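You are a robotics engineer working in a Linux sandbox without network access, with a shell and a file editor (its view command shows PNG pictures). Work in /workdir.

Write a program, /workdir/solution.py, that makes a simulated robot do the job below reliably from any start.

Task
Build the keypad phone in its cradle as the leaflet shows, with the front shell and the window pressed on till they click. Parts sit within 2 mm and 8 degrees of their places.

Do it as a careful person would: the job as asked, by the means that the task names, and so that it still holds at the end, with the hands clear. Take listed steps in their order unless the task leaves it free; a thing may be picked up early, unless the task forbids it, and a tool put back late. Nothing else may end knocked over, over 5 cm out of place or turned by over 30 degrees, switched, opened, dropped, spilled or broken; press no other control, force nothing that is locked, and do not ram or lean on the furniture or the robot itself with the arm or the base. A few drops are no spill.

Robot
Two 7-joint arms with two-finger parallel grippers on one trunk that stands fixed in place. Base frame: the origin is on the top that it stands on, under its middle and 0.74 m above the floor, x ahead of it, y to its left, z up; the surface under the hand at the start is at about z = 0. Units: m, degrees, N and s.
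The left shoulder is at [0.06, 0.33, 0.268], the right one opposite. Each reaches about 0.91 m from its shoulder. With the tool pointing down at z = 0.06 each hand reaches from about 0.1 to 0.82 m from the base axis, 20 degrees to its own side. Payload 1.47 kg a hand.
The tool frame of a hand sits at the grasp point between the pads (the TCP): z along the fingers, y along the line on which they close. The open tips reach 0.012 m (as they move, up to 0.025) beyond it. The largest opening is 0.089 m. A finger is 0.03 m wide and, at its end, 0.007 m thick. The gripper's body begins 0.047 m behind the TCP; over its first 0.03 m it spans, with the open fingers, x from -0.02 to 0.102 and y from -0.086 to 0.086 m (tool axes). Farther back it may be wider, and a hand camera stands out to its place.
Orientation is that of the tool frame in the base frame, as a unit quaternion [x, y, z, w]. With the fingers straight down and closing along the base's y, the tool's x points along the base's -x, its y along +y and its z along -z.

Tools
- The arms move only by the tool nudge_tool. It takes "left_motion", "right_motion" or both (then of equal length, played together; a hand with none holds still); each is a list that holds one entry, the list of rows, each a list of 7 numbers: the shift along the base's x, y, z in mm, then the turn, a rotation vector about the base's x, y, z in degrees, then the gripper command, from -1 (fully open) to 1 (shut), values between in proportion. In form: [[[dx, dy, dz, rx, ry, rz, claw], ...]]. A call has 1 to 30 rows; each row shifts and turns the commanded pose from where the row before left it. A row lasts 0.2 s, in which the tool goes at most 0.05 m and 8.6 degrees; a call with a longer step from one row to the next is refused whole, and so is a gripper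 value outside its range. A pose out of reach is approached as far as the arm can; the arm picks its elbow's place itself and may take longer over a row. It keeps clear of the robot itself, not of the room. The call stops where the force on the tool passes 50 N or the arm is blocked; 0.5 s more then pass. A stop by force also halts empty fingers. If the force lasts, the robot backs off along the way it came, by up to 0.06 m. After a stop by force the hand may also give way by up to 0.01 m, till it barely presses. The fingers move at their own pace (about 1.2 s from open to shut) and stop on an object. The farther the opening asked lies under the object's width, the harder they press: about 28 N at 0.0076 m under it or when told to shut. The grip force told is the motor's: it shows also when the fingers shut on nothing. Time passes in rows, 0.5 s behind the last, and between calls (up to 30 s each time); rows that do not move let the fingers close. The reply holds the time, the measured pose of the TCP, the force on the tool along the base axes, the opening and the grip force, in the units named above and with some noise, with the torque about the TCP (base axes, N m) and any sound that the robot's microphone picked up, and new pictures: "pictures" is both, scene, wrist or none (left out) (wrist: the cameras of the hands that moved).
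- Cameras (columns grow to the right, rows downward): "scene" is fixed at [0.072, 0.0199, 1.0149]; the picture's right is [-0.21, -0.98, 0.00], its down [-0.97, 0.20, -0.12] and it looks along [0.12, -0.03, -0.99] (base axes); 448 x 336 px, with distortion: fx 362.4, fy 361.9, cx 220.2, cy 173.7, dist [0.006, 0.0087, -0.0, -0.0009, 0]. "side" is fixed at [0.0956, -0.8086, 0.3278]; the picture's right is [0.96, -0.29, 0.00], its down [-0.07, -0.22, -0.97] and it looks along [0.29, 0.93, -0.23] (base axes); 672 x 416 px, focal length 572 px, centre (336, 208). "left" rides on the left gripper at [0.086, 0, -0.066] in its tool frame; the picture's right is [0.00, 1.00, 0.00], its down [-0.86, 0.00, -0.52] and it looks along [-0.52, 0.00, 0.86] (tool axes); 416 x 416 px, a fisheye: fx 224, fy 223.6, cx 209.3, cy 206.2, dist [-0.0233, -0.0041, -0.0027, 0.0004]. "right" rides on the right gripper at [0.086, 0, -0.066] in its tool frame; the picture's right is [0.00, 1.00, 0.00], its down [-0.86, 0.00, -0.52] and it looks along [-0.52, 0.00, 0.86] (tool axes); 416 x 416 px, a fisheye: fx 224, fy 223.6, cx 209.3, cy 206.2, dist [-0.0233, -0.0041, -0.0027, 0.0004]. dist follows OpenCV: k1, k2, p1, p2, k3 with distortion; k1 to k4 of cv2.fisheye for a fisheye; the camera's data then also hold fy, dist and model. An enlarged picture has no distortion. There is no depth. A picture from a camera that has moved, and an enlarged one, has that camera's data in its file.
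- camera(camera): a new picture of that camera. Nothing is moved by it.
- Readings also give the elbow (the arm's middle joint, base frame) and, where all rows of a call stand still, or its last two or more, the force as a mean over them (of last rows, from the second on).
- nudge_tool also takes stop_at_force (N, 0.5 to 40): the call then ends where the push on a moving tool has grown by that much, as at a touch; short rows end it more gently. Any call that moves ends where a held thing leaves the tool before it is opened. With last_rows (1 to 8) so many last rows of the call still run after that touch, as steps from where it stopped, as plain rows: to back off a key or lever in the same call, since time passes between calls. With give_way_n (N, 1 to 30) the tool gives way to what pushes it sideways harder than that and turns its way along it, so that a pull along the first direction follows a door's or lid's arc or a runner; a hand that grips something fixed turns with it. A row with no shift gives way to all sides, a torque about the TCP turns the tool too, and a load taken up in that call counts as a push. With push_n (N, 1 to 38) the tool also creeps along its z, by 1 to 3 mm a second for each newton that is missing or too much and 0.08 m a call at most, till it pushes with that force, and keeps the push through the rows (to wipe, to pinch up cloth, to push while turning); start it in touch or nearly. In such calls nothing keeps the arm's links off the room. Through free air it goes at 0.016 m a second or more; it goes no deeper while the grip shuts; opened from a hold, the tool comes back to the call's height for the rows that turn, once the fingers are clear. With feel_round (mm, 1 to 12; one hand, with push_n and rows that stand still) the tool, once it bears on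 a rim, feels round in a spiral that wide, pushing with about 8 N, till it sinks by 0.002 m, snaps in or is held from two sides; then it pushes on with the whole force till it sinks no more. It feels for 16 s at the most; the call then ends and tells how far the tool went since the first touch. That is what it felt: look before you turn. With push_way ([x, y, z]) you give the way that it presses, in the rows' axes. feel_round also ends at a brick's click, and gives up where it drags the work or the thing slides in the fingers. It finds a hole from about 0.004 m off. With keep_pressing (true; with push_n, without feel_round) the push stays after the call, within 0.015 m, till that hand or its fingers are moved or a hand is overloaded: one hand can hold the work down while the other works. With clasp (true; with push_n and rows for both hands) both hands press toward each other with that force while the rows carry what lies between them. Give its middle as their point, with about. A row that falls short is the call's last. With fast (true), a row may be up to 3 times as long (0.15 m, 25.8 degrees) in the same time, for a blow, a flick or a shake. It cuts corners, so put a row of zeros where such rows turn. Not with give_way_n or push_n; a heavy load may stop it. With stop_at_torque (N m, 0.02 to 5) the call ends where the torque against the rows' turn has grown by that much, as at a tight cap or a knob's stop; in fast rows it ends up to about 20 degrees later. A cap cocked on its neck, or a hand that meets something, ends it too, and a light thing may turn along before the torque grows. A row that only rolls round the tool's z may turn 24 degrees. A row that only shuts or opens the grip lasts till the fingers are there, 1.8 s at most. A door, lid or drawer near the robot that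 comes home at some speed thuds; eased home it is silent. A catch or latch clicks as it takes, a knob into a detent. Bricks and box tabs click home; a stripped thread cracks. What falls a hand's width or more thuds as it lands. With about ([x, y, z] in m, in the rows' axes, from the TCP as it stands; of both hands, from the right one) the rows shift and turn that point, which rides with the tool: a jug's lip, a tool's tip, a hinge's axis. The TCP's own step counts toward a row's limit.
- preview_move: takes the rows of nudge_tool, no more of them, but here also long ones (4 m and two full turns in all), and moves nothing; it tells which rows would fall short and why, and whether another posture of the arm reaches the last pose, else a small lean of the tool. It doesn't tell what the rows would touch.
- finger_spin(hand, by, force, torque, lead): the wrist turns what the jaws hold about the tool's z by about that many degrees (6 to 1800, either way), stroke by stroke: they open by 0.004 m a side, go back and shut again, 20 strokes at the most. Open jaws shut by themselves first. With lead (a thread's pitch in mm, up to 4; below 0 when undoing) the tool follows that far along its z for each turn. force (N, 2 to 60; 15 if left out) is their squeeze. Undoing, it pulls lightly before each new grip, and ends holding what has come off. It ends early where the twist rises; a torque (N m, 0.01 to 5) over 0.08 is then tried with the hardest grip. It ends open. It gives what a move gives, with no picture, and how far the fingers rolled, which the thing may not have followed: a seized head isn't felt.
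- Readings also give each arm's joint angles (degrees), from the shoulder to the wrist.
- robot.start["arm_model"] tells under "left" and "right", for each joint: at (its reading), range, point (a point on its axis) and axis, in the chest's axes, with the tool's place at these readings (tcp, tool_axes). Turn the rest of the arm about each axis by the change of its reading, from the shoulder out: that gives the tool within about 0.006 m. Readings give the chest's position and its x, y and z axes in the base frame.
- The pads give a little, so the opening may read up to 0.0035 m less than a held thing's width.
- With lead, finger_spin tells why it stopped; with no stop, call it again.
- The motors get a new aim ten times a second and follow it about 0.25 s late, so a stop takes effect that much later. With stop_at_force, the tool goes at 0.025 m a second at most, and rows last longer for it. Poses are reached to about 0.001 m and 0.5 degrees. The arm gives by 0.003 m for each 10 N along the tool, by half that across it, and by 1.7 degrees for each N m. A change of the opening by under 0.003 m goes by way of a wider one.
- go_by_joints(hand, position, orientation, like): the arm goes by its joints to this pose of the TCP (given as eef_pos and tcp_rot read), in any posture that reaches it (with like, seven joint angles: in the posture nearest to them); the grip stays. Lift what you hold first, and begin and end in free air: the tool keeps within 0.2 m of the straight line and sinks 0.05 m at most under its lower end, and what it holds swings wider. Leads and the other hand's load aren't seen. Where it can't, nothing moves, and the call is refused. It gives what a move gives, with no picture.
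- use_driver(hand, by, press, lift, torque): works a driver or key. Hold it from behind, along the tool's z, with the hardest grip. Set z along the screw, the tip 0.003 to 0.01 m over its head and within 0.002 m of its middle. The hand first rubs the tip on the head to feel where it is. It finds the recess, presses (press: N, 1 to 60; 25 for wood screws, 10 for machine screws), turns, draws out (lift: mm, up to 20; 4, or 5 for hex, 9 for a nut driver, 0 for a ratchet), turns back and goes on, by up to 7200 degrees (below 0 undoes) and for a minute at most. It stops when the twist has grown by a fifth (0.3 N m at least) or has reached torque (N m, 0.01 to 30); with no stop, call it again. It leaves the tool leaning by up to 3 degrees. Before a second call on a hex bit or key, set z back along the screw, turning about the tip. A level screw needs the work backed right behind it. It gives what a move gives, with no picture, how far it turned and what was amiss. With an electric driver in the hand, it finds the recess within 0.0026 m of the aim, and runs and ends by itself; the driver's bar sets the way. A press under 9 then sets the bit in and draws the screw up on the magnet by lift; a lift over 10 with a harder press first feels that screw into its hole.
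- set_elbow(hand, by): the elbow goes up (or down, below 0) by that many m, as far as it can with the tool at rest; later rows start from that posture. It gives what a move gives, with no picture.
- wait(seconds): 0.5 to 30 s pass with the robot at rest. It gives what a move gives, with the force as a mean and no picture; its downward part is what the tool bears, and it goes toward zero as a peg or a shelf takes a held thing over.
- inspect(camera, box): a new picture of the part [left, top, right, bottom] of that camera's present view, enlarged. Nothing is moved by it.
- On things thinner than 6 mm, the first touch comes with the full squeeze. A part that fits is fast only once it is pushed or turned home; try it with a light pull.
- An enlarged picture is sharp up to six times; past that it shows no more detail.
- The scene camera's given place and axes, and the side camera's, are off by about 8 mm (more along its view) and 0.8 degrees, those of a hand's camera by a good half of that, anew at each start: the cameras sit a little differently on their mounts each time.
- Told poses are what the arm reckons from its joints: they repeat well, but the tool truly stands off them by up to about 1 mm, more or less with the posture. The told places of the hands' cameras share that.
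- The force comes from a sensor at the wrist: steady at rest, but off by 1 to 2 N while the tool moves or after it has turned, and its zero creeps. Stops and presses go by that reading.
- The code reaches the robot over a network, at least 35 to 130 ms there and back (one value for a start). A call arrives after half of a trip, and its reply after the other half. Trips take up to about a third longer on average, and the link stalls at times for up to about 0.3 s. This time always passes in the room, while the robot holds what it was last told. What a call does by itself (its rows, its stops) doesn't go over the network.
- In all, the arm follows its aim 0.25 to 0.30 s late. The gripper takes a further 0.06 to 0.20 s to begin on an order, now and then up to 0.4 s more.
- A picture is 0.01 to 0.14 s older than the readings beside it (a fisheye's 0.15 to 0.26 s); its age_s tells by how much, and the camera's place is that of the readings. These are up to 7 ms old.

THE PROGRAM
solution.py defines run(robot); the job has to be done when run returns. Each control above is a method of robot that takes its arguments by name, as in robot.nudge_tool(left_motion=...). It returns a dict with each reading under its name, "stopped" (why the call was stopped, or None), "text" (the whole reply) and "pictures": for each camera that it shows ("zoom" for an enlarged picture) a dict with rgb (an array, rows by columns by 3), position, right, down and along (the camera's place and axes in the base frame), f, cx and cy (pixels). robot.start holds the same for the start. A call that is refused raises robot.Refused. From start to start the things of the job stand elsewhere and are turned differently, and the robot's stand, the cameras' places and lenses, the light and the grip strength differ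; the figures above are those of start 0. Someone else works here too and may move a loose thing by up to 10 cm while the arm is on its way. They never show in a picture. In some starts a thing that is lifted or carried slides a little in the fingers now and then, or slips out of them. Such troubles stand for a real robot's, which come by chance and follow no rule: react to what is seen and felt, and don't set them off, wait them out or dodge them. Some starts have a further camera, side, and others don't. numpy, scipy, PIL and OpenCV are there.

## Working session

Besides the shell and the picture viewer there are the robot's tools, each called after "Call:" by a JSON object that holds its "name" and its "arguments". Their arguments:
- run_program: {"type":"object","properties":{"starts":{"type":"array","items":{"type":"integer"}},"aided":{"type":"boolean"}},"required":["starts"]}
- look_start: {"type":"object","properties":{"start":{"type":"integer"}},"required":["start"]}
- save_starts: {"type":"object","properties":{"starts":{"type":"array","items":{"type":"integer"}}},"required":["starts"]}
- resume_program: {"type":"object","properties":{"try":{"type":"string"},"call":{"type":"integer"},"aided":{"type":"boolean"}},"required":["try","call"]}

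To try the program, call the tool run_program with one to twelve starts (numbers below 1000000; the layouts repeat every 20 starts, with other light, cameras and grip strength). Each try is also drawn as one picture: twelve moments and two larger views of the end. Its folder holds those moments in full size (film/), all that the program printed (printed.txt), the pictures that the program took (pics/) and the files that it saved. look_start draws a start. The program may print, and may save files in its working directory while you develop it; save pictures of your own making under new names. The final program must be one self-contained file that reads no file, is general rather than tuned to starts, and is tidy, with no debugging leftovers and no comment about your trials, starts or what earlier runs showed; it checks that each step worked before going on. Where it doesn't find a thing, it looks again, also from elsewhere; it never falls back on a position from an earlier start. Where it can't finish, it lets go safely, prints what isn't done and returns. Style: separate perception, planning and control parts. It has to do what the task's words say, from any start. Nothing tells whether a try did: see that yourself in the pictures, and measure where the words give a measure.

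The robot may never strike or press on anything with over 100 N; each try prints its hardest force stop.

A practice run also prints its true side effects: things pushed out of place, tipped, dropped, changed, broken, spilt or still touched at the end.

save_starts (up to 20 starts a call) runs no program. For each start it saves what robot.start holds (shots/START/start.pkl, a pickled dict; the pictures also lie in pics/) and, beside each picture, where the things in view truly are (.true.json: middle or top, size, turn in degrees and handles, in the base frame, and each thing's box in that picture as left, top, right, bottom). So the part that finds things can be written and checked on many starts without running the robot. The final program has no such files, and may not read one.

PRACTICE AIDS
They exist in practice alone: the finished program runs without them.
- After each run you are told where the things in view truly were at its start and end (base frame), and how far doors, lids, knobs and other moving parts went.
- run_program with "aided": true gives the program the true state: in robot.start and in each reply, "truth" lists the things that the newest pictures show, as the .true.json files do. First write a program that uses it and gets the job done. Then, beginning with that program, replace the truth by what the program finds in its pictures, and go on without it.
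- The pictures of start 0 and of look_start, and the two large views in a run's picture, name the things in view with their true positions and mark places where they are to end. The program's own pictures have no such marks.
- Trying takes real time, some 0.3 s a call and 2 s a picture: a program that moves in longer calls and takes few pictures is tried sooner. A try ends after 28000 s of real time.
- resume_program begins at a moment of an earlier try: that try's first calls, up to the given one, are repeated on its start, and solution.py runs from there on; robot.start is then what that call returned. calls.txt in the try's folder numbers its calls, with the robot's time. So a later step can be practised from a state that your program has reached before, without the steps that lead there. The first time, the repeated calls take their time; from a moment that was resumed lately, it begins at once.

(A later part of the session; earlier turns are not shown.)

View /workdir/v/scenes0.png

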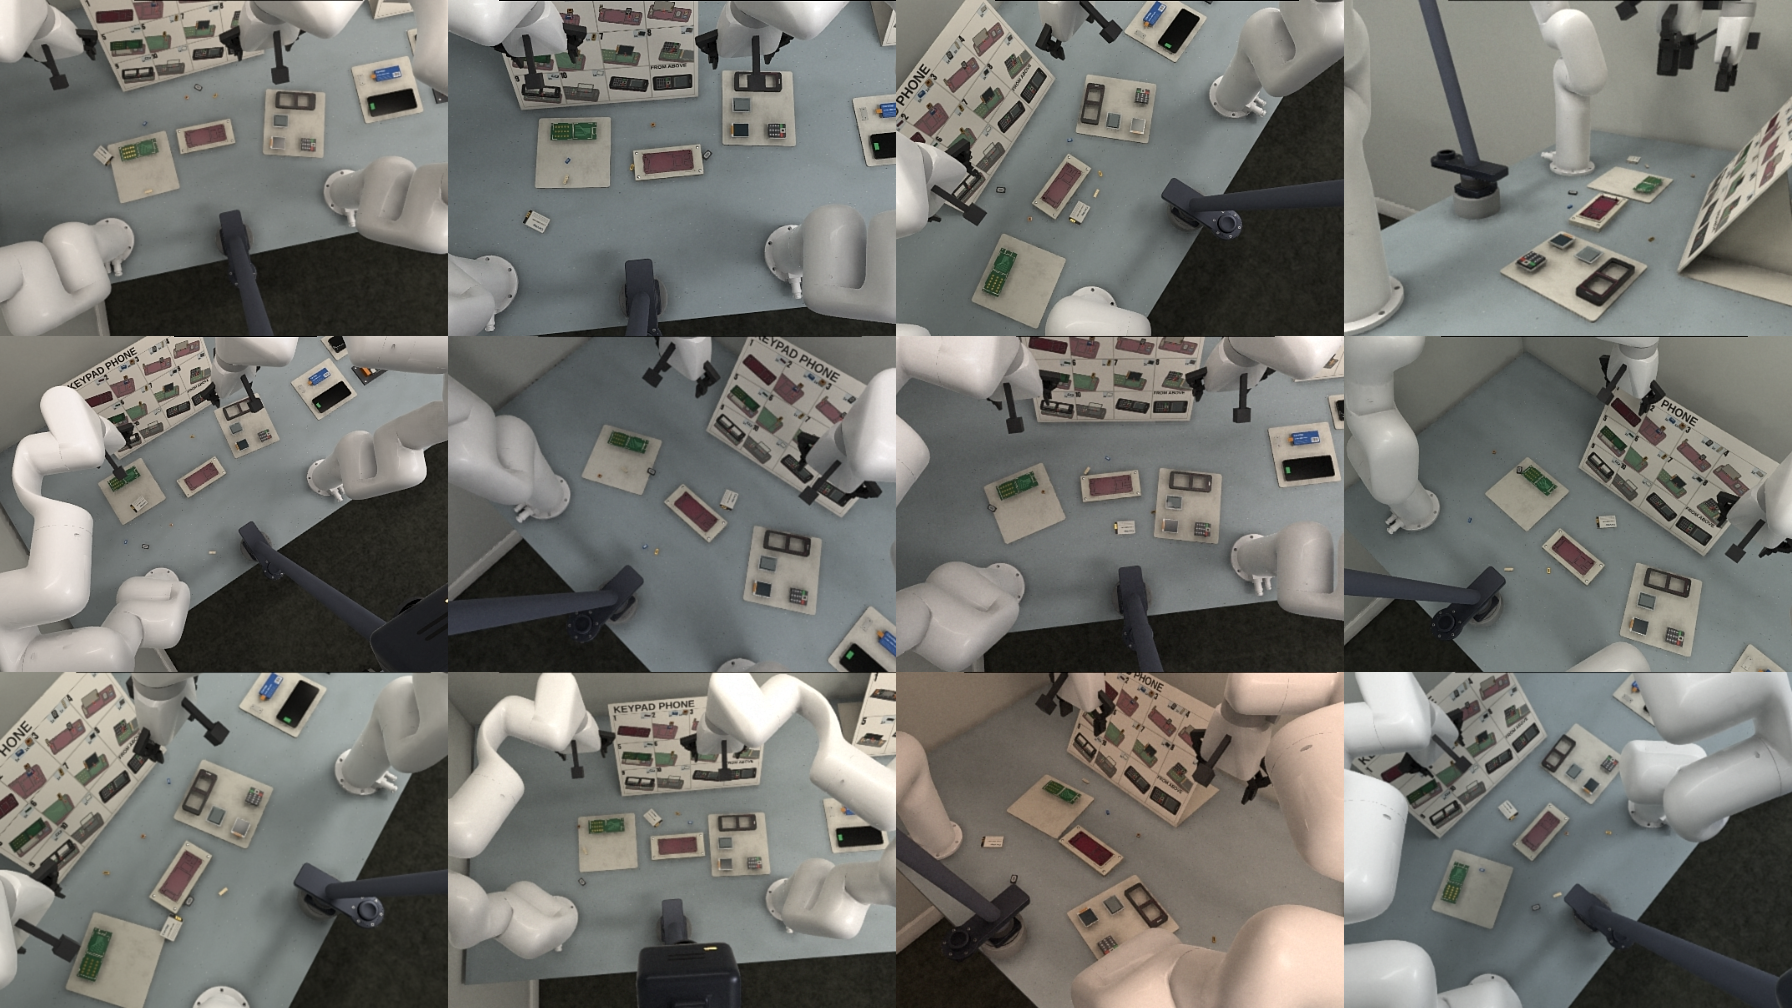

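View /workdir/v/scenes1.png

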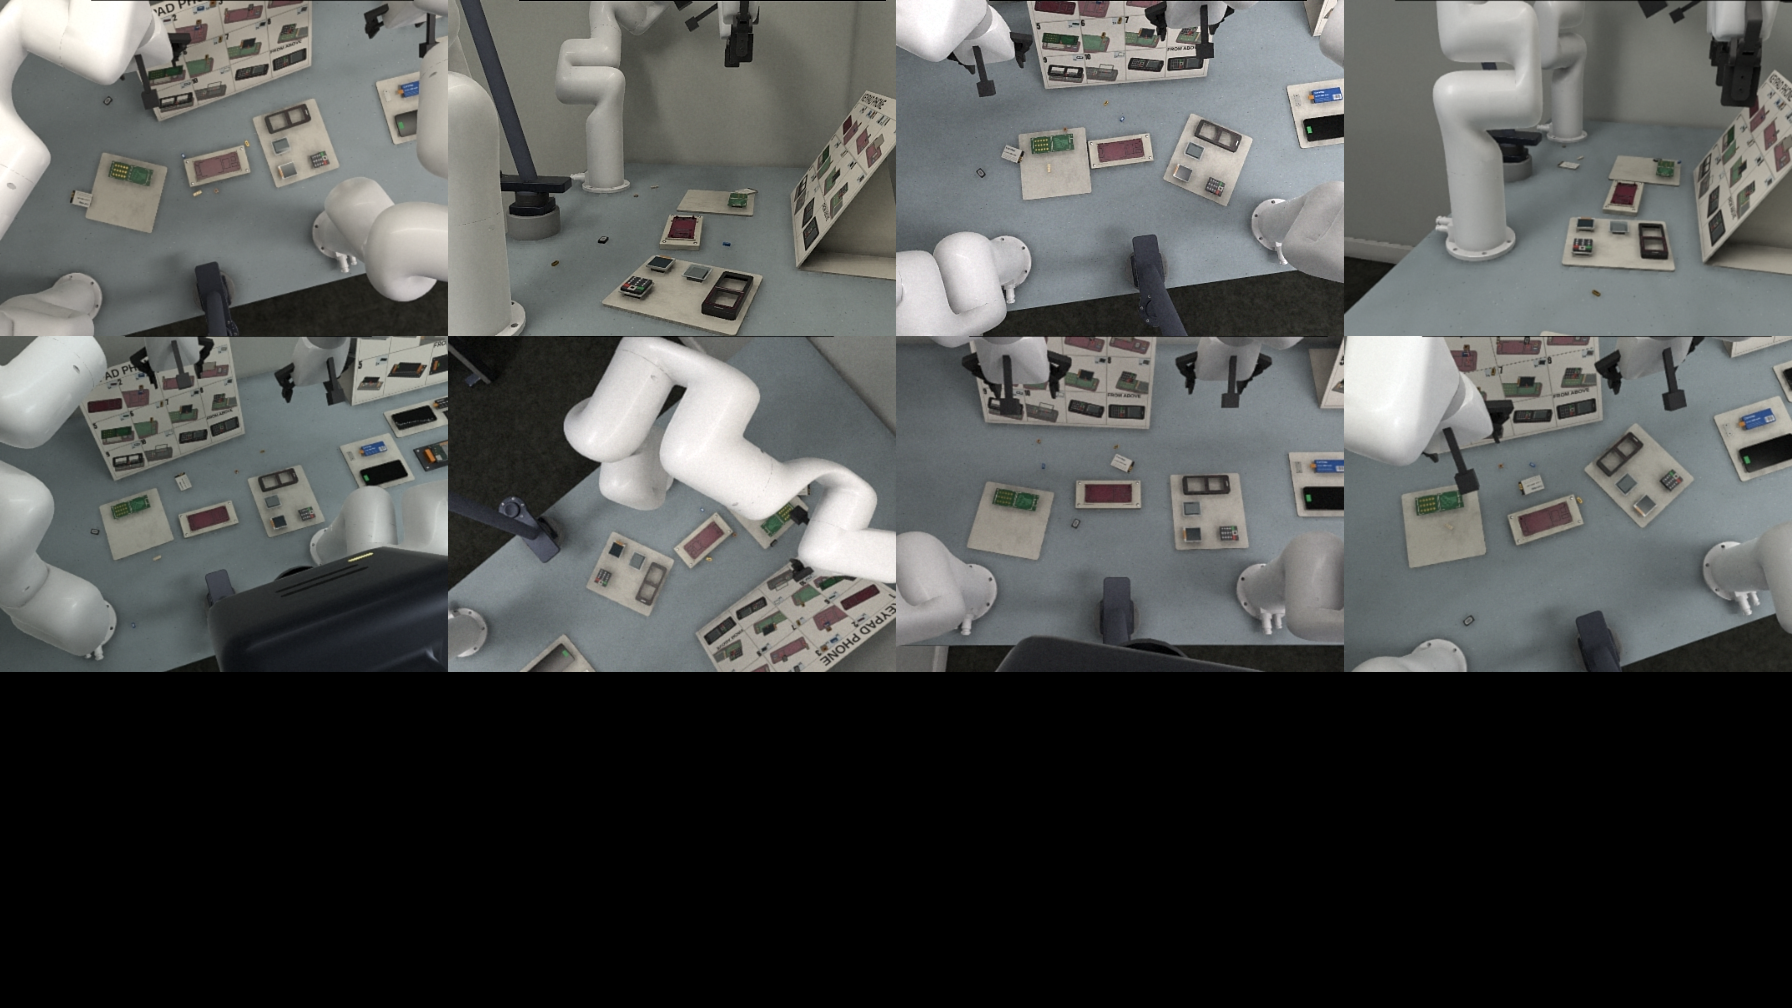

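```bash
cd /workdir; cat > dev/base.py <<'E'
import numpy as np, cv2, pickle, json, time
from scipy.spatial.transform import Rotation as Rot
DOWN=Rot.from_quat([0,1,0,0])
def tool(yaw=0,pitch=0,roll=0):
    return Rot.from_euler('z',yaw,degrees=True)*Rot.from_euler('y',pitch,degrees=True)*Rot.from_euler('x',roll,degrees=True)*DOWN
class Arm:
    def __init__(s,robot,side):
        s.r=robot;s.side=side;s.last=robot.start
        s.p=np.array(robot.start[side+'_eef_pos']);s.R=Rot.from_quat(robot.start[side+'_tcp_rot']);s.g=-1
    def rows(s,p,R,g,step=0.045,n=None):
        d=np.array(p)-s.p; rv=(R*s.R.inv()).as_rotvec(degrees=True)
        n=n or max(1,int(np.ceil(np.linalg.norm(d)/step)),int(np.ceil(np.linalg.norm(rv)/8)))
        return [[*(d*1000/n).tolist(),*(rv/n).tolist(),g] for _ in range(n)]
    def go(s,p=None,R=None,g=None,step=0.045,n=None,hold=0,**kw):
        p=s.p if p is None else np.array(p,float); R=s.R if R is None else R; g=s.g if g is None else g
        rows=s.rows(p,R,g,step,n)+[[0,0,0,0,0,0,g]]*hold
        for i in range(0,len(rows),30):
            o=s.r.nudge_tool(**{s.side+'_motion':[rows[i:i+30]]},**kw)
            if o['stopped']: break
        s.last=o;s.p=p;s.R=R;s.g=g
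        if o['stopped']:
            print('STOP',o['stopped']); s.p=np.array(o[s.side+'_eef_pos']);s.R=Rot.from_quat(o[s.side+'_tcp_rot'])
        return o
def proj(c,P):
    P=np.atleast_2d(P)-c['position']
    x,y,z=P@c['right'],P@c['down'],P@c['along']
    if c.get('model')=='fisheye':
        r=np.hypot(x,y);th=np.arctan2(r,z);k=c['dist']
        td=th*(1+k[0]*th**2+k[1]*th**4+k[2]*th**6+k[3]*th**8)
        return np.c_[c['cx']+c['f']*td*x/r,c['cy']+c['fy']*td*y/r]
    return np.c_[c['cx']+c['f']*x/z,c['cy']+c.get('fy',c['f'])*y/z]
def zoom(robot,name,c,P,half):
    u,v=proj(c,P)[0]
    o=robot.inspect(camera=name,box=[int(u-half),int(v-half),int(u+half),int(v+half)])
    return o
def meta(c): return {k:(v.shape if k=='rgb' else v) for k,v in c.items()}
E
cat dev/base.py > solution.py; cat >> solution.py <<'E'
def run(robot):
    print([k for k in robot.start], dir(robot))
    print(robot.start.get('truth'))
    a=Arm(robot,'right')
    o=a.go([0.36,0.02,0.40],tool(0,-55),pictures='wrist')
    print(o['text'])
    c=o['pictures']['right']
    for y in (0.12,-0.08):
        for x,z in ((0.535,0.07),(0.62,0.19)):
            o=zoom(robot,'right',c,[x,y,z],68); print(meta(o['pictures']['zoom'])); 
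    print(o['text'])
    o=a.go([0.293+0.05,0.02,0.10],tool(0,0),pictures='wrist')
    c=o['pictures']['right']
    o=zoom(robot,'right',c,[0.293,0.02,0.018],120);print(meta(o['pictures']['zoom'])); 
    o=zoom(robot,'right',c,[0.293,-0.015,0.018],45);print(meta(o['pictures']['zoom'])); 
    o=zoom(robot,'right',c,[0.293,0.055,0.018],45);print(meta(o['pictures']['zoom'])); 
    print(o.get('truth'))
E
```

```text
(no output)
```

Call:
{"name": "run_program", "arguments": {"starts": [0], "aided": true}}

```text
start 0: the program crashed; ended at 2 s after 2 calls; force stops 0; side effects: none; picture: runs/002_start0/film.png
truly, at the start (base frame, m): antenna block middle [0.173, 0.205, 0.008], turned -176.0 degrees; loudspeaker middle [0.439, 0.012, 0.003], turned 139.0 degrees; camera module middle [0.416, 0.05, 0.003], turned -154.0 degrees; vibration motor middle [0.365, 0.181, 0.003], turned 127.0 degrees; grey battery middle [0.296, 0.31, 0.006], turned -142.0 degrees; main board middle [0.293, 0.21, 0.013], turned -87.0 degrees; key mat middle [0.21, -0.256, 0.015], turned -105.0 degrees; small display middle [0.233, -0.174, 0.014], turned -105.0 degrees; earpiece middle [0.405, -0.031, 0.002], turned -145.0 degrees; front shell middle [0.341, -0.25, 0.011], turned -105.0 degrees; display window middle [0.293, -0.196, 0.013], turned -105.0 degrees; leaflet middle [0.58, 0.022, 0.133], turned -86.0 degrees; parts board middle [0.245, 0.208, 0.006], turned -87.0 degrees; parts board middle [0.281, -0.234, 0.006], turned -105.0 degrees; back shell middle [0.293, 0.02, 0.018], turned -90.0 degrees
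truly, at the end (base frame, m): antenna block middle [0.173, 0.205, 0.008], turned -176.0 degrees; loudspeaker middle [0.439, 0.012, 0.003], turned 139.0 degrees; camera module middle [0.416, 0.05, 0.003], turned -154.0 degrees; vibration motor middle [0.365, 0.181, 0.003], turned 127.0 degrees; grey battery middle [0.296, 0.31, 0.006], turned -142.0 degrees; main board middle [0.293, 0.21, 0.013], turned -87.0 degrees; key mat middle [0.21, -0.256, 0.015], turned -105.0 degrees; small display middle [0.233, -0.174, 0.014], turned -105.0 degrees; earpiece middle [0.405, -0.031, 0.002], turned -145.0 degrees; front shell middle [0.341, -0.25, 0.011], turned -105.0 degrees; display window middle [0.293, -0.196, 0.013], turned -105.0 degrees; leaflet middle [0.58, 0.022, 0.133], turned -86.0 degrees; parts board middle [0.245, 0.208, 0.006], turned -87.0 degrees; back shell middle [0.293, 0.02, 0.018], turned -90.0 degrees
{'name': 'earpiece', 'centre': [0.405, -0.031, 0.002], 'size': [0.006, 0.014, 0.004], 'yaw': -145.0, 'tilt': 0, 'foot_top_z': [0.0, 0.004]}, {'name': 'front shell', 'centre': [0.341, -0.25, 0.011], 'size': [0.112, 0.047, 0.011], 'yaw': -105.0, 'tilt': 0, 'foot_top_z': [0.005, 0.016]}, {'name': 'display window', 'centre': [0.293, -0.196, 0.013], 'size': [0.044, 0.038, 0.002], 'yaw': -105.0, 'tilt': 0, 'foot_top_z': [0.012, 0.014]}, {'name': 'leaflet', 'centre': [0.58, 0.022, 0.133], 'size': [0.42, 0.193, 0.265], 'yaw': -86.0, 'tilt': 0, 'foot_top_z': [0.0, 0.265]}, {'name': 'parts board', 'centre': [0.245, 0.208, 0.006], 'size': [0.17, 0.17, 0.012], 'yaw': -87.0, 'tilt': 0, 'foot_top_z': [0.0, 0.012]}, {'name': 'parts board', 'centre': [0.281, -0.234, 0.006], 'size': [0.17, 0.19, 0.012], 'yaw': -105.0, 'tilt': 0, 'foot_top_z': [0.0, 0.012]}, {'name': 'back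 shell', 'centre': [0.293, 0.02, 0.018], 'size': [0.112, 0.047, 0.012], 'yaw': -90.0, 'tilt': 0, 'foot_top_z': [0.012, 0.024]}]
t: 2.0
left_eef_pos: [0.4764, 0.2776, 0.2443]
left_tcp_rot: [0.0, 1.0, 0.0, 0.0]
left_ft_force: [-0.1, 0.1, -0.1]
left_wrist_torque: [-0.03, -0.02, 0.0]
left_opening: 0.0888
left_finger_force: 0.0
left_joint angles: [78.5, -25.0, -62.9, 124.0, -23.6, 69.6, -153.3]
left_elbow: [0.0861, 0.4389, 0.5442]
right_eef_pos: [0.3605, 0.0203, 0.4]
right_tcp_rot: [-0.001, 0.887, 0.0, 0.461]
right_ft_force: [-1.3, 0.5, -1.9]
right_wrist_torque: [-0.05, -0.32, -0.05]
right_opening: 0.0888
right_finger_force: 0.0
right_joint angles: [55.7, -22.3, 11.4, 127.5, -53.7, 60.8, -91.0]
right_elbow: [0.016, -0.377, 0.559]
right joints allow a turn about the tool's z of: [330.0, -80.0]
chest position: [-0.0001, -0.0001, 0.268]
chest axes: [[1.0, 0.0, 0.0], [0.0, 1.0, 0.0], [0.0, 0.0, 1.0]]
Traceback (most recent call last):
  File "solution.py", line 46, in run
    o=zoom(robot,'right',c,[x,y,z],68); print(meta(o['pictures']['zoom']));
  File "solution.py", line 34, in zoom
    o=robot.inspect(camera=name,box=[int(u-half),int(v-half),int(u+half),int(v+half)])
Refused: -22 is not a number from 0 to 416
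```

```bash
cd /workdir; sed -i 's/    u,v=proj(c,P)\[0\]/    u,v=np.clip(proj(c,P)[0],half,416-half)/' dev/base.py solution.py; sed -i 's/\[0.36,0.02,0.40\],tool(0,-55)/[0.40,0.02,0.36],tool(0,-18)/' solution.py; head -c 1500 runs/002_start0/printed.txt; ls -R runs/002_start0
```

```text
['stopped', 'text', 't', 'left_eef_pos', 'left_tcp_rot', 'left_ft_force', 'left_wrist_torque', 'left_opening', 'left_finger_force', 'left_joint angles', 'left_elbow', 'right_eef_pos', 'right_tcp_rot', 'right_ft_force', 'right_wrist_torque', 'right_opening', 'right_finger_force', 'right_joint angles', 'right_elbow', 'chest position', 'chest axes', 'truth', 'pictures', 'arm_model'] ['Refused', '__class__', '__delattr__', '__dict__', '__dir__', '__doc__', '__eq__', '__firstlineno__', '__format__', '__ge__', '__getattr__', '__getattribute__', '__getstate__', '__gt__', '__hash__', '__init__', '__init_subclass__', '__le__', '__lt__', '__module__', '__ne__', '__new__', '__reduce__', '__reduce_ex__', '__repr__', '__setattr__', '__sizeof__', '__static_attributes__', '__str__', '__subclasshook__', '__weakref__', '_answer', '_n', 'start']
[{'name': 'antenna block', 'centre': [0.173, 0.205, 0.008], 'size': [0.007, 0.022, 0.005], 'yaw': -176.0, 'tilt': 0, 'foot_top_z': [0.005, 0.01]}, {'name': 'loudspeaker', 'centre': [0.439, 0.012, 0.003], 'size': [0.014, 0.022, 0.005], 'yaw': 139.0, 'tilt': 0, 'foot_top_z': [0.0, 0.005]}, {'name': 'camera module', 'centre': [0.416, 0.05, 0.003], 'size': [0.009, 0.009, 0.005], 'yaw': -154.0, 'tilt': 0, 'foot_top_z': [0.0, 0.005]}, {'name': 'vibration motor', 'centre': [0.365, 0.181, 0.003], 'size': [0.013, 0.006, 0.005], 'yaw': 127.0, 'tilt': 0, 'foot_top_z': [0.0, 0.005]}, {'name': 'grey battery', 'centre': [0.296, 0.31, 0.006], 'size': [0.053, 0.034, 0runs/002_start0:
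calls.txt
film
film.png
pics
printed.txt
solution.py

runs/002_start0/film:
00_0s.png
01_0s.png
02_0s.png
03_0s.png
04_0s.png
05_0s.png
06_2s.png
07_2s.png
08_2s.png
09_2s.png
10_2s.png
11_2s.png

runs/002_start0/pics:
000_left.json
000_left.png
000_right.json
000_right.png
000_scene.json
000_scene.png
000_side.json
000_side.png
001_right.json
001_right.png
```

Call:
{"name": "run_program", "arguments": {"starts": [0], "aided": true}}

```text
start 0: the program ran to its end; ended at 5 s after 9 calls; force stops 0; side effects: none; picture: runs/003_start0/film.png
truly, at the start (base frame, m): antenna block middle [0.173, 0.205, 0.008], turned -176.0 degrees; loudspeaker middle [0.439, 0.012, 0.003], turned 139.0 degrees; camera module middle [0.416, 0.05, 0.003], turned -154.0 degrees; vibration motor middle [0.365, 0.181, 0.003], turned 127.0 degrees; grey battery middle [0.296, 0.31, 0.006], turned -142.0 degrees; main board middle [0.293, 0.21, 0.013], turned -87.0 degrees; key mat middle [0.21, -0.256, 0.015], turned -105.0 degrees; small display middle [0.233, -0.174, 0.014], turned -105.0 degrees; earpiece middle [0.405, -0.031, 0.002], turned -145.0 degrees; front shell middle [0.341, -0.25, 0.011], turned -105.0 degrees; display window middle [0.293, -0.196, 0.013], turned -105.0 degrees; leaflet middle [0.58, 0.022, 0.133], turned -86.0 degrees; parts board middle [0.245, 0.208, 0.006], turned -87.0 degrees; parts board middle [0.281, -0.234, 0.006], turned -105.0 degrees; back shell middle [0.293, 0.02, 0.018], turned -90.0 degrees
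truly, at the end (base frame, m): antenna block middle [0.173, 0.205, 0.008], turned -176.0 degrees; loudspeaker middle [0.439, 0.012, 0.003], turned 139.0 degrees; camera module middle [0.416, 0.05, 0.003], turned -154.0 degrees; vibration motor middle [0.365, 0.181, 0.003], turned 127.0 degrees; grey battery middle [0.296, 0.31, 0.006], turned -142.0 degrees; main board middle [0.293, 0.21, 0.013], turned -87.0 degrees; key mat middle [0.21, -0.256, 0.015], turned -105.0 degrees; small display middle [0.233, -0.174, 0.014], turned -105.0 degrees; earpiece middle [0.405, -0.031, 0.002], turned -145.0 degrees; front shell middle [0.341, -0.25, 0.011], turned -105.0 degrees; display window middle [0.293, -0.196, 0.013], turned -105.0 degrees; back shell middle [0.293, 0.02, 0.018], turned -90.0 degrees; leaflet middle [0.58, 0.022, 0.133], turned -86.0 degrees; parts board middle [0.245, 0.208, 0.006], turned -87.0 degrees; parts board middle [0.281, -0.234, 0.006], turned -105.0 degrees
-0.0014, -0.8558]), 'f': 837.3, 'cx': 429.8, 'cy': 495.6, 'age_s': 0.215, 'rgb': (416, 416, 3)}
{'position': array([0.2563, 0.0193, 0.1665]), 'right': array([-3.0e-04,  1.0e+00, -1.8e-03]), 'down': array([0.8558, 0.0012, 0.5173]), 'along': array([ 0.5173, -0.0014, -0.8558]), 'f': 834.3, 'cx': -19.6, 'cy': 495.3, 'age_s': 0.232, 'rgb': (416, 416, 3)}
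[{'name': 'antenna block', 'centre': [0.173, 0.205, 0.008], 'size': [0.007, 0.022, 0.005], 'yaw': -176.0, 'tilt': 0, 'foot_top_z': [0.005, 0.01]}, {'name': 'loudspeaker', 'centre': [0.439, 0.012, 0.003], 'size': [0.014, 0.022, 0.005], 'yaw': 139.0, 'tilt': 0, 'foot_top_z': [0.0, 0.005]}, {'name': 'camera module', 'centre': [0.416, 0.05, 0.003], 'size': [0.009, 0.009, 0.005], 'yaw': -154.0, 'tilt': 0, 'foot_top_z': [0.0, 0.005]}, {'name': 'vibration motor', 'centre': [0.365, 0.181, 0.003], 'size': [0.013, 0.006, 0.005], 'yaw': 127.0, 'tilt': 0, 'foot_top_z': [0.0, 0.005]}, {'name': 'grey battery', 'centre': [0.296, 0.31, 0.006], 'size': [0.053, 0.034, 0.005], 'yaw': -142.0, 'tilt': 7, 'foot_top_z': [0.0, 0.012]}, {'name': 'main board', 'centre': [0.293, 0.21, 0.013], 'size': [0.106, 0.042, 0.002], 'yaw': -87.0, 'tilt': 0, 'foot_top_z': [0.012, 0.015]}, {'name': 'key mat', 'centre': [0.21, -0.256, 0.015], 'size': [0.043, 0.037, 0.007], 'yaw': -105.0, 'tilt': 0, 'foot_top_z': [0.012, 0.019]}, {'name': 'small display', 'centre': [0.233, -0.174, 0.014], 'size': [0.041, 0.035, 0.004], 'yaw': -105.0, 'tilt': 0, 'foot_top_z': [0.012, 0.016]}, {'name': 'earpiece', 'centre': [0.405, -0.031, 0.002], 'size': [0.006, 0.014, 0.004], 'yaw': -145.0, 'tilt': 0, 'foot_top_z': [0.0, 0.004]}, {'name': 'front shell', 'centre': [0.341, -0.25, 0.011], 'size': [0.112, 0.047, 0.011], 'yaw': -105.0, 'tilt': 0, 'foot_top_z': [0.005, 0.016]}, {'name': 'display window', 'centre': [0.293, -0.196, 0.013], 'size': [0.044, 0.038, 0.002], 'yaw': -105.0, 'tilt': 0, 'foot_top_z': [0.012, 0.014]}, {'name': 'back shell', 'centre': [0.293, 0.02, 0.018], 'size': [0.112, 0.047, 0.012], 'yaw': -90.0, 'tilt': 0, 'foot_top_z': [0.012, 0.024]}, {'name': 'leaflet', 'centre': [0.58, 0.022, 0.133], 'size': [0.42, 0.193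, 0.265], 'yaw': -86.0, 'tilt': 0, 'foot_top_z': [0.0, 0.265]}, {'name': 'parts board', 'centre': [0.245, 0.208, 0.006], 'size': [0.17, 0.17, 0.012], 'yaw': -87.0, 'tilt': 0, 'foot_top_z': [0.0, 0.012]}, {'name': 'parts board', 'centre': [0.281, -0.234, 0.006], 'size': [0.17, 0.19, 0.012], 'yaw': -105.0, 'tilt': 0, 'foot_top_z': [0.0, 0.012]}]
```

```bash
cd /workdir; cat > dev/mont.py <<'E'
import sys,cv2,numpy as np
# mont.py out cols [r180] [sN] files...
out=sys.argv[1];cols=int(sys.argv[2]);a=sys.argv[3:]
rot=False;sc=1
while not a[0].endswith(('png','jpg')):
    if a[0]=='r180': rot=True
    elif a[0][0]=='s': sc=float(a[0][1:])
    a=a[1:]
ims=[cv2.imread(f) for f in a]
if rot: ims=[i[::-1,::-1] for i in ims]
if sc!=1: ims=[cv2.resize(i,None,fx=sc,fy=sc,interpolation=cv2.INTER_CUBIC if sc>1 else cv2.INTER_AREA) for i in ims]
H=max(i.shape[0] for i in ims);W=max(i.shape[1] for i in ims)
rows=-(-len(ims)//cols)
m=np.zeros((rows*H,cols*W,3),np.uint8)
for k,i in enumerate(ims): m[k//cols*H:k//cols*H+i.shape[0],k%cols*W:k%cols*W+i.shape[1]]=i
cv2.imwrite(out,m);print(m.shape)
E
ls runs/003_start0/pics; cat runs/003_start0/calls.txt | cut -c1-200; grep -v "^\[{" runs/003_start0/printed.txt | tail -12 | cut -c1-400; python3 dev/mont.py v/a.png 3 r180 runs/003_start0/pics/00[1-5]*.png;  python3 dev/mont.py v/b.png 2 runs/003_start0/pics/00[6-9]*.png
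```

```text
000_left.json
000_left.png
000_right.json
000_right.png
000_scene.json
000_scene.png
000_side.json
000_side.png
001_right.json
001_right.png
002_zoom.json
002_zoom.png
003_zoom.json
003_zoom.png
004_zoom.json
004_zoom.png
005_zoom.json
005_zoom.png
006_right.json
006_right.png
007_zoom.json
007_zoom.png
009_zoom.json
009_zoom.png
010_zoom.json
010_zoom.png
1 2.2 s nudge_tool
2 2.2 s inspect
3 2.3 s inspect
4 2.3 s inspect
5 2.4 s inspect
6 5.0 s nudge_tool
7 5.0 s inspect
8 5.1 s inspect
9 5.1 s inspect
right_elbow: [0.0741, -0.3258, 0.5651]
right joints allow a turn about the tool's z of: [300.0, -50.0]
chest position: [-0.0001, -0.0001, 0.268]
chest axes: [[1.0, 0.0, 0.0], [0.0, 1.0, 0.0], [0.0, 0.0, 1.0]]
{'position': array([0.2969, 0.0179, 0.3967]), 'right': array([-0.0034,  1.    ,  0.0019]), 'down': array([0.6579, 0.0008, 0.7531]), 'along': array([ 0.7531,  0.0037, -0.658 ]), 'f': 542.2, 'cx': 35.6, 'cy': 364.0, 'age_s': 0.245, 'rgb': (416, 416, 3)}
{'position': array([0.2973, 0.0178, 0.3966]), 'right': array([-0.0033,  1.    ,  0.0014]), 'down': array([0.6585, 0.0011, 0.7526]), 'along': array([ 0.7526,  0.0034, -0.6585]), 'f': 559.6, 'cx': 30.1, 'cy': 104.8, 'age_s': 0.229, 'rgb': (416, 416, 3)}
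{'position': array([0.2975, 0.0178, 0.3965]), 'right': array([-0.0028,  1.    ,  0.0013]), 'down': array([0.6586, 0.0009, 0.7525]), 'along': array([ 0.7525,  0.003 , -0.6586]), 'f': 543.1, 'cx': 378.9, 'cy': 364.0, 'age_s': 0.222, 'rgb': (416, 416, 3)}
{'position': array([0.2976, 0.0177, 0.3966]), 'right': array([-0.0026,  1.    ,  0.0014]), 'down': array([6.586e-01, 6.000e-04, 7.525e-01]), 'along': array([ 0.7525,  0.0029, -0.6586]), 'f': 558.2, 'cx': 386.8, 'cy': 105.1, 'age_s': 0.239, 'rgb': (416, 416, 3)}
2.49 times; it has an f, cx and cy of its own
{'position': array([0.2563, 0.0193, 0.1665]), 'right': array([-3.0e-04,  1.0e+00, -1.8e-03]), 'down': array([0.8558, 0.0012, 0.5173]), 'along': array([ 0.5173, -0.0014, -0.8558]), 'f': 232.2, 'cx': 206.0, 'cy': 340.7, 'age_s': 0.242, 'rgb': (416, 416, 3)}
{'position': array([0.2563, 0.0193, 0.1665]), 'right': array([-3.0e-04,  1.0e+00, -1.8e-03]), 'down': array([0.8558, 0.0012, 0.5173]), 'along': array([ 0.5173, -0.0014, -0.8558]), 'f': 837.3, 'cx': 429.8, 'cy': 495.6, 'age_s': 0.215, 'rgb': (416, 416, 3)}
{'position': array([0.2563, 0.0193, 0.1665]), 'right': array([-3.0e-04,  1.0e+00, -1.8e-03]), 'down': array([0.8558, 0.0012, 0.5173]), 'along': array([ 0.5173, -0.0014, -0.8558]), 'f': 834.3, 'cx': -19.6, 'cy': 495.3, 'age_s': 0.232, 'rgb': (416, 416, 3)}
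(832, 1248, 3)
(832, 832, 3)
```

View /workdir/v/a.png

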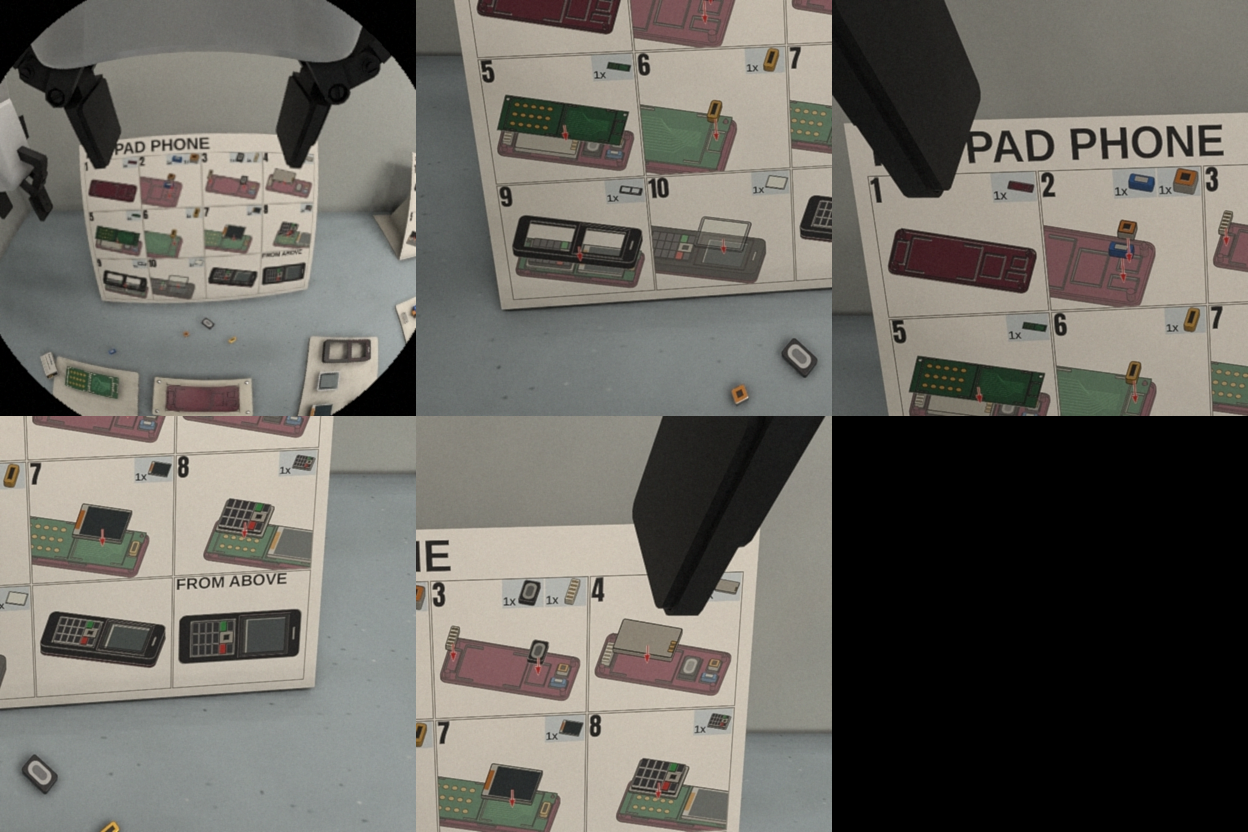

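View /workdir/v/b.png

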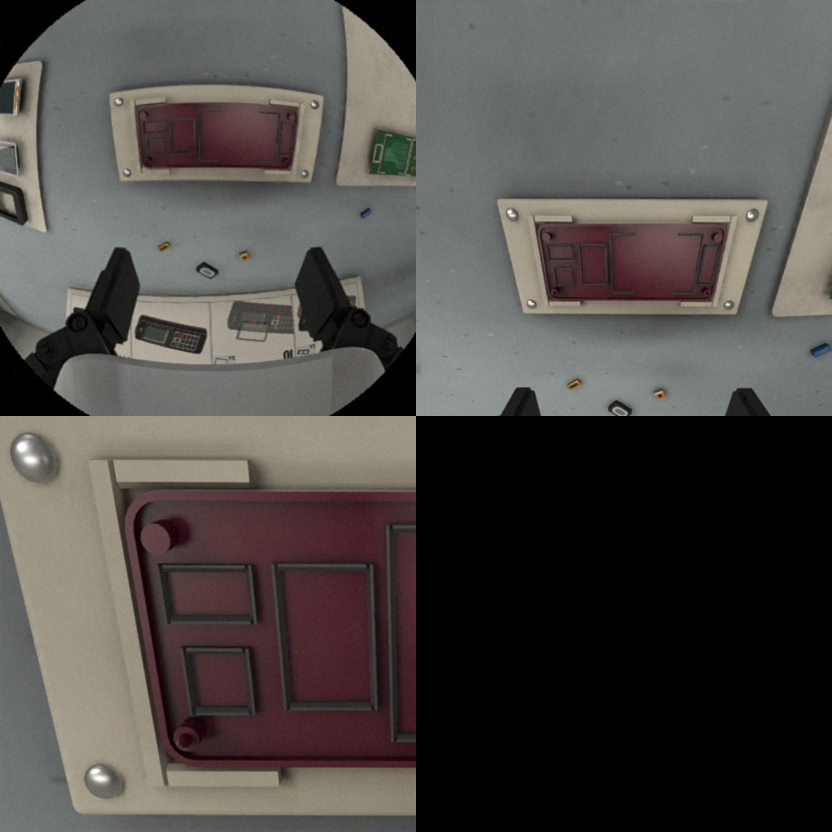

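```bash
cd /workdir; cat dev/base.py > solution.py; cat >> solution.py <<'E'
def run(robot):
    T={t['name']:t for t in robot.start['truth']}
    a=Arm(robot,'right');l=Arm(robot,'left')
    l.go([0.3,0.5,0.3])
    shots={}
    def z(arm,c,P,half,name):
        o=zoom(robot,arm.side,c,P,half); shots[name]=dict(o['pictures']['zoom'],tcp=o[arm.side+'_eef_pos'],q=o[arm.side+'_tcp_rot'],side=arm.side)
        cv2.imwrite('z_'+name+'.png',o['pictures']['zoom']['rgb'][...,::-1])
    o=a.go([0.42,0.02,0.38],tool(0,-28),hold=4,pictures='wrist')
    c=o['pictures']['right']
    k=0
    for s in (0.235,0.145,0.055):
        for y in (0.15,0.05,-0.05,-0.15):
            k+=1
            z(a,c,[0.485+s*0.574-0.07*y,0.02+y,s*0.819],29,'leaf%02d'%k)
    def look(arm,n,P,size):
        for j,(yaw,pitch) in enumerate(((0,31),(0,-15),(70,-10))):
            R=tool(yaw*(1 if arm.side=='right' else -1),pitch)
            cam=R.apply([0.086,0,-0.066]);al=R.apply([-0.45,0,0.893])
            p=np.array(P)-al*0.2-cam
            o=arm.go(p,R,hold=5,pictures='wrist');c=o['pictures'][arm.side]
            z(arm,c,P,max(20,size*0.62*224/0.2),n.replace(' ','_')+str(j))
    for n in ('front shell','display window','key mat','small display','back shell'):
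        look(a,n,T[n]['centre'],np.hypot(*T[n]['size'][:2]))
    def look2(arm,n,P,size):
        for j,(yaw,pitch,dx) in enumerate(((0,0,0),(0,0,-0.45))):
            R=tool(yaw,pitch)
            cam=R.apply([0.086,0,-0.066]);al=R.apply([dx,0,np.sqrt(1-dx*dx)])
            p=np.array(P)-al*0.2-cam
            o=arm.go(p,R,hold=5,pictures='wrist');c=o['pictures'][arm.side]
            z(arm,c,P,max(20,size*0.62*224/0.2),n.replace(' ','_')+str(j))
    for n in ('earpiece','loudspeaker','camera module'):
        look2(a,n,T[n]['centre'],np.hypot(*T[n]['size'][:2]))
    a.go([0.3,-0.3,0.3],tool())
    for n in ('grey battery','main board','vibration motor','antenna block'):
        look2(l,n,T[n]['centre'],np.hypot(*T[n]['size'][:2]))
    pickle.dump(shots,open('shots.pkl','wb'))
E
```

```text
(no output)
```

Call:
{"name": "run_program", "arguments": {"starts": [0], "aided": true}}

```text
start 0: the program crashed; ended at 5 s after 3 calls; force stops 0; side effects: none; picture: runs/004_start0/film.png
truly, at the start (base frame, m): antenna block middle [0.173, 0.205, 0.008], turned -176.0 degrees; loudspeaker middle [0.439, 0.012, 0.003], turned 139.0 degrees; camera module middle [0.416, 0.05, 0.003], turned -154.0 degrees; vibration motor middle [0.365, 0.181, 0.003], turned 127.0 degrees; grey battery middle [0.296, 0.31, 0.006], turned -142.0 degrees; main board middle [0.293, 0.21, 0.013], turned -87.0 degrees; key mat middle [0.21, -0.256, 0.015], turned -105.0 degrees; small display middle [0.233, -0.174, 0.014], turned -105.0 degrees; earpiece middle [0.405, -0.031, 0.002], turned -145.0 degrees; front shell middle [0.341, -0.25, 0.011], turned -105.0 degrees; display window middle [0.293, -0.196, 0.013], turned -105.0 degrees; leaflet middle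 [0.58, 0.022, 0.133], turned -86.0 degrees; parts board middle [0.245, 0.208, 0.006], turned -87.0 degrees; parts board middle [0.281, -0.234, 0.006], turned -105.0 degrees; back shell middle [0.293, 0.02, 0.018], turned -90.0 degrees
truly, at the end (base frame, m): antenna block middle [0.173, 0.205, 0.008], turned -176.0 degrees; loudspeaker middle [0.439, 0.012, 0.003], turned 139.0 degrees; camera module middle [0.416, 0.05, 0.003], turned -154.0 degrees; vibration motor middle [0.365, 0.181, 0.003], turned 127.0 degrees; grey battery middle [0.296, 0.31, 0.006], turned -142.0 degrees; main board middle [0.293, 0.21, 0.013], turned -87.0 degrees; key mat middle [0.21, -0.256, 0.015], turned -105.0 degrees; small display middle [0.233, -0.174, 0.014], turned -105.0 degrees; earpiece middle [0.405, -0.031, 0.002], turned -145.0 degrees; front shell middle [0.341, -0.25, 0.011], turned -105.0 degrees; display window middle [0.293, -0.196, 0.013], turned -105.0 degrees; leaflet middle [0.58, 0.022, 0.133], turned -86.0 degrees; back shell middle [0.293, 0.02, 0.018], turned -90.0 degrees; parts board middle [0.245, 0.208, 0.006], turned -87.0 degrees
STOP stopped in row 7 (left hand): the arm was blocked; the commanded pose is now the measured one
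Traceback (most recent call last):
  File "solution.py", line 51, in run
    z(a,c,[0.485+s*0.574-0.07*y,0.02+y,s*0.819],29,'leaf%02d'%k)
    ~^^^^^^^^^^^^^^^^^^^^^^^^^^^^^^^^^^^^^^^^^^^^^^^^^^^^^^^^^^^
  File "solution.py", line 43, in z
    o=zoom(robot,arm.side,c,P,half); shots[name]=dict(o['pictures']['zoom'],tcp=o[arm.side+'_eef_pos'],q=o[arm.side+'_tcp_rot'],side=arm.side)
                                                                                ~^^^^^^^^^^^^^^^^^^^^^
KeyError: 'right_eef_pos'
```

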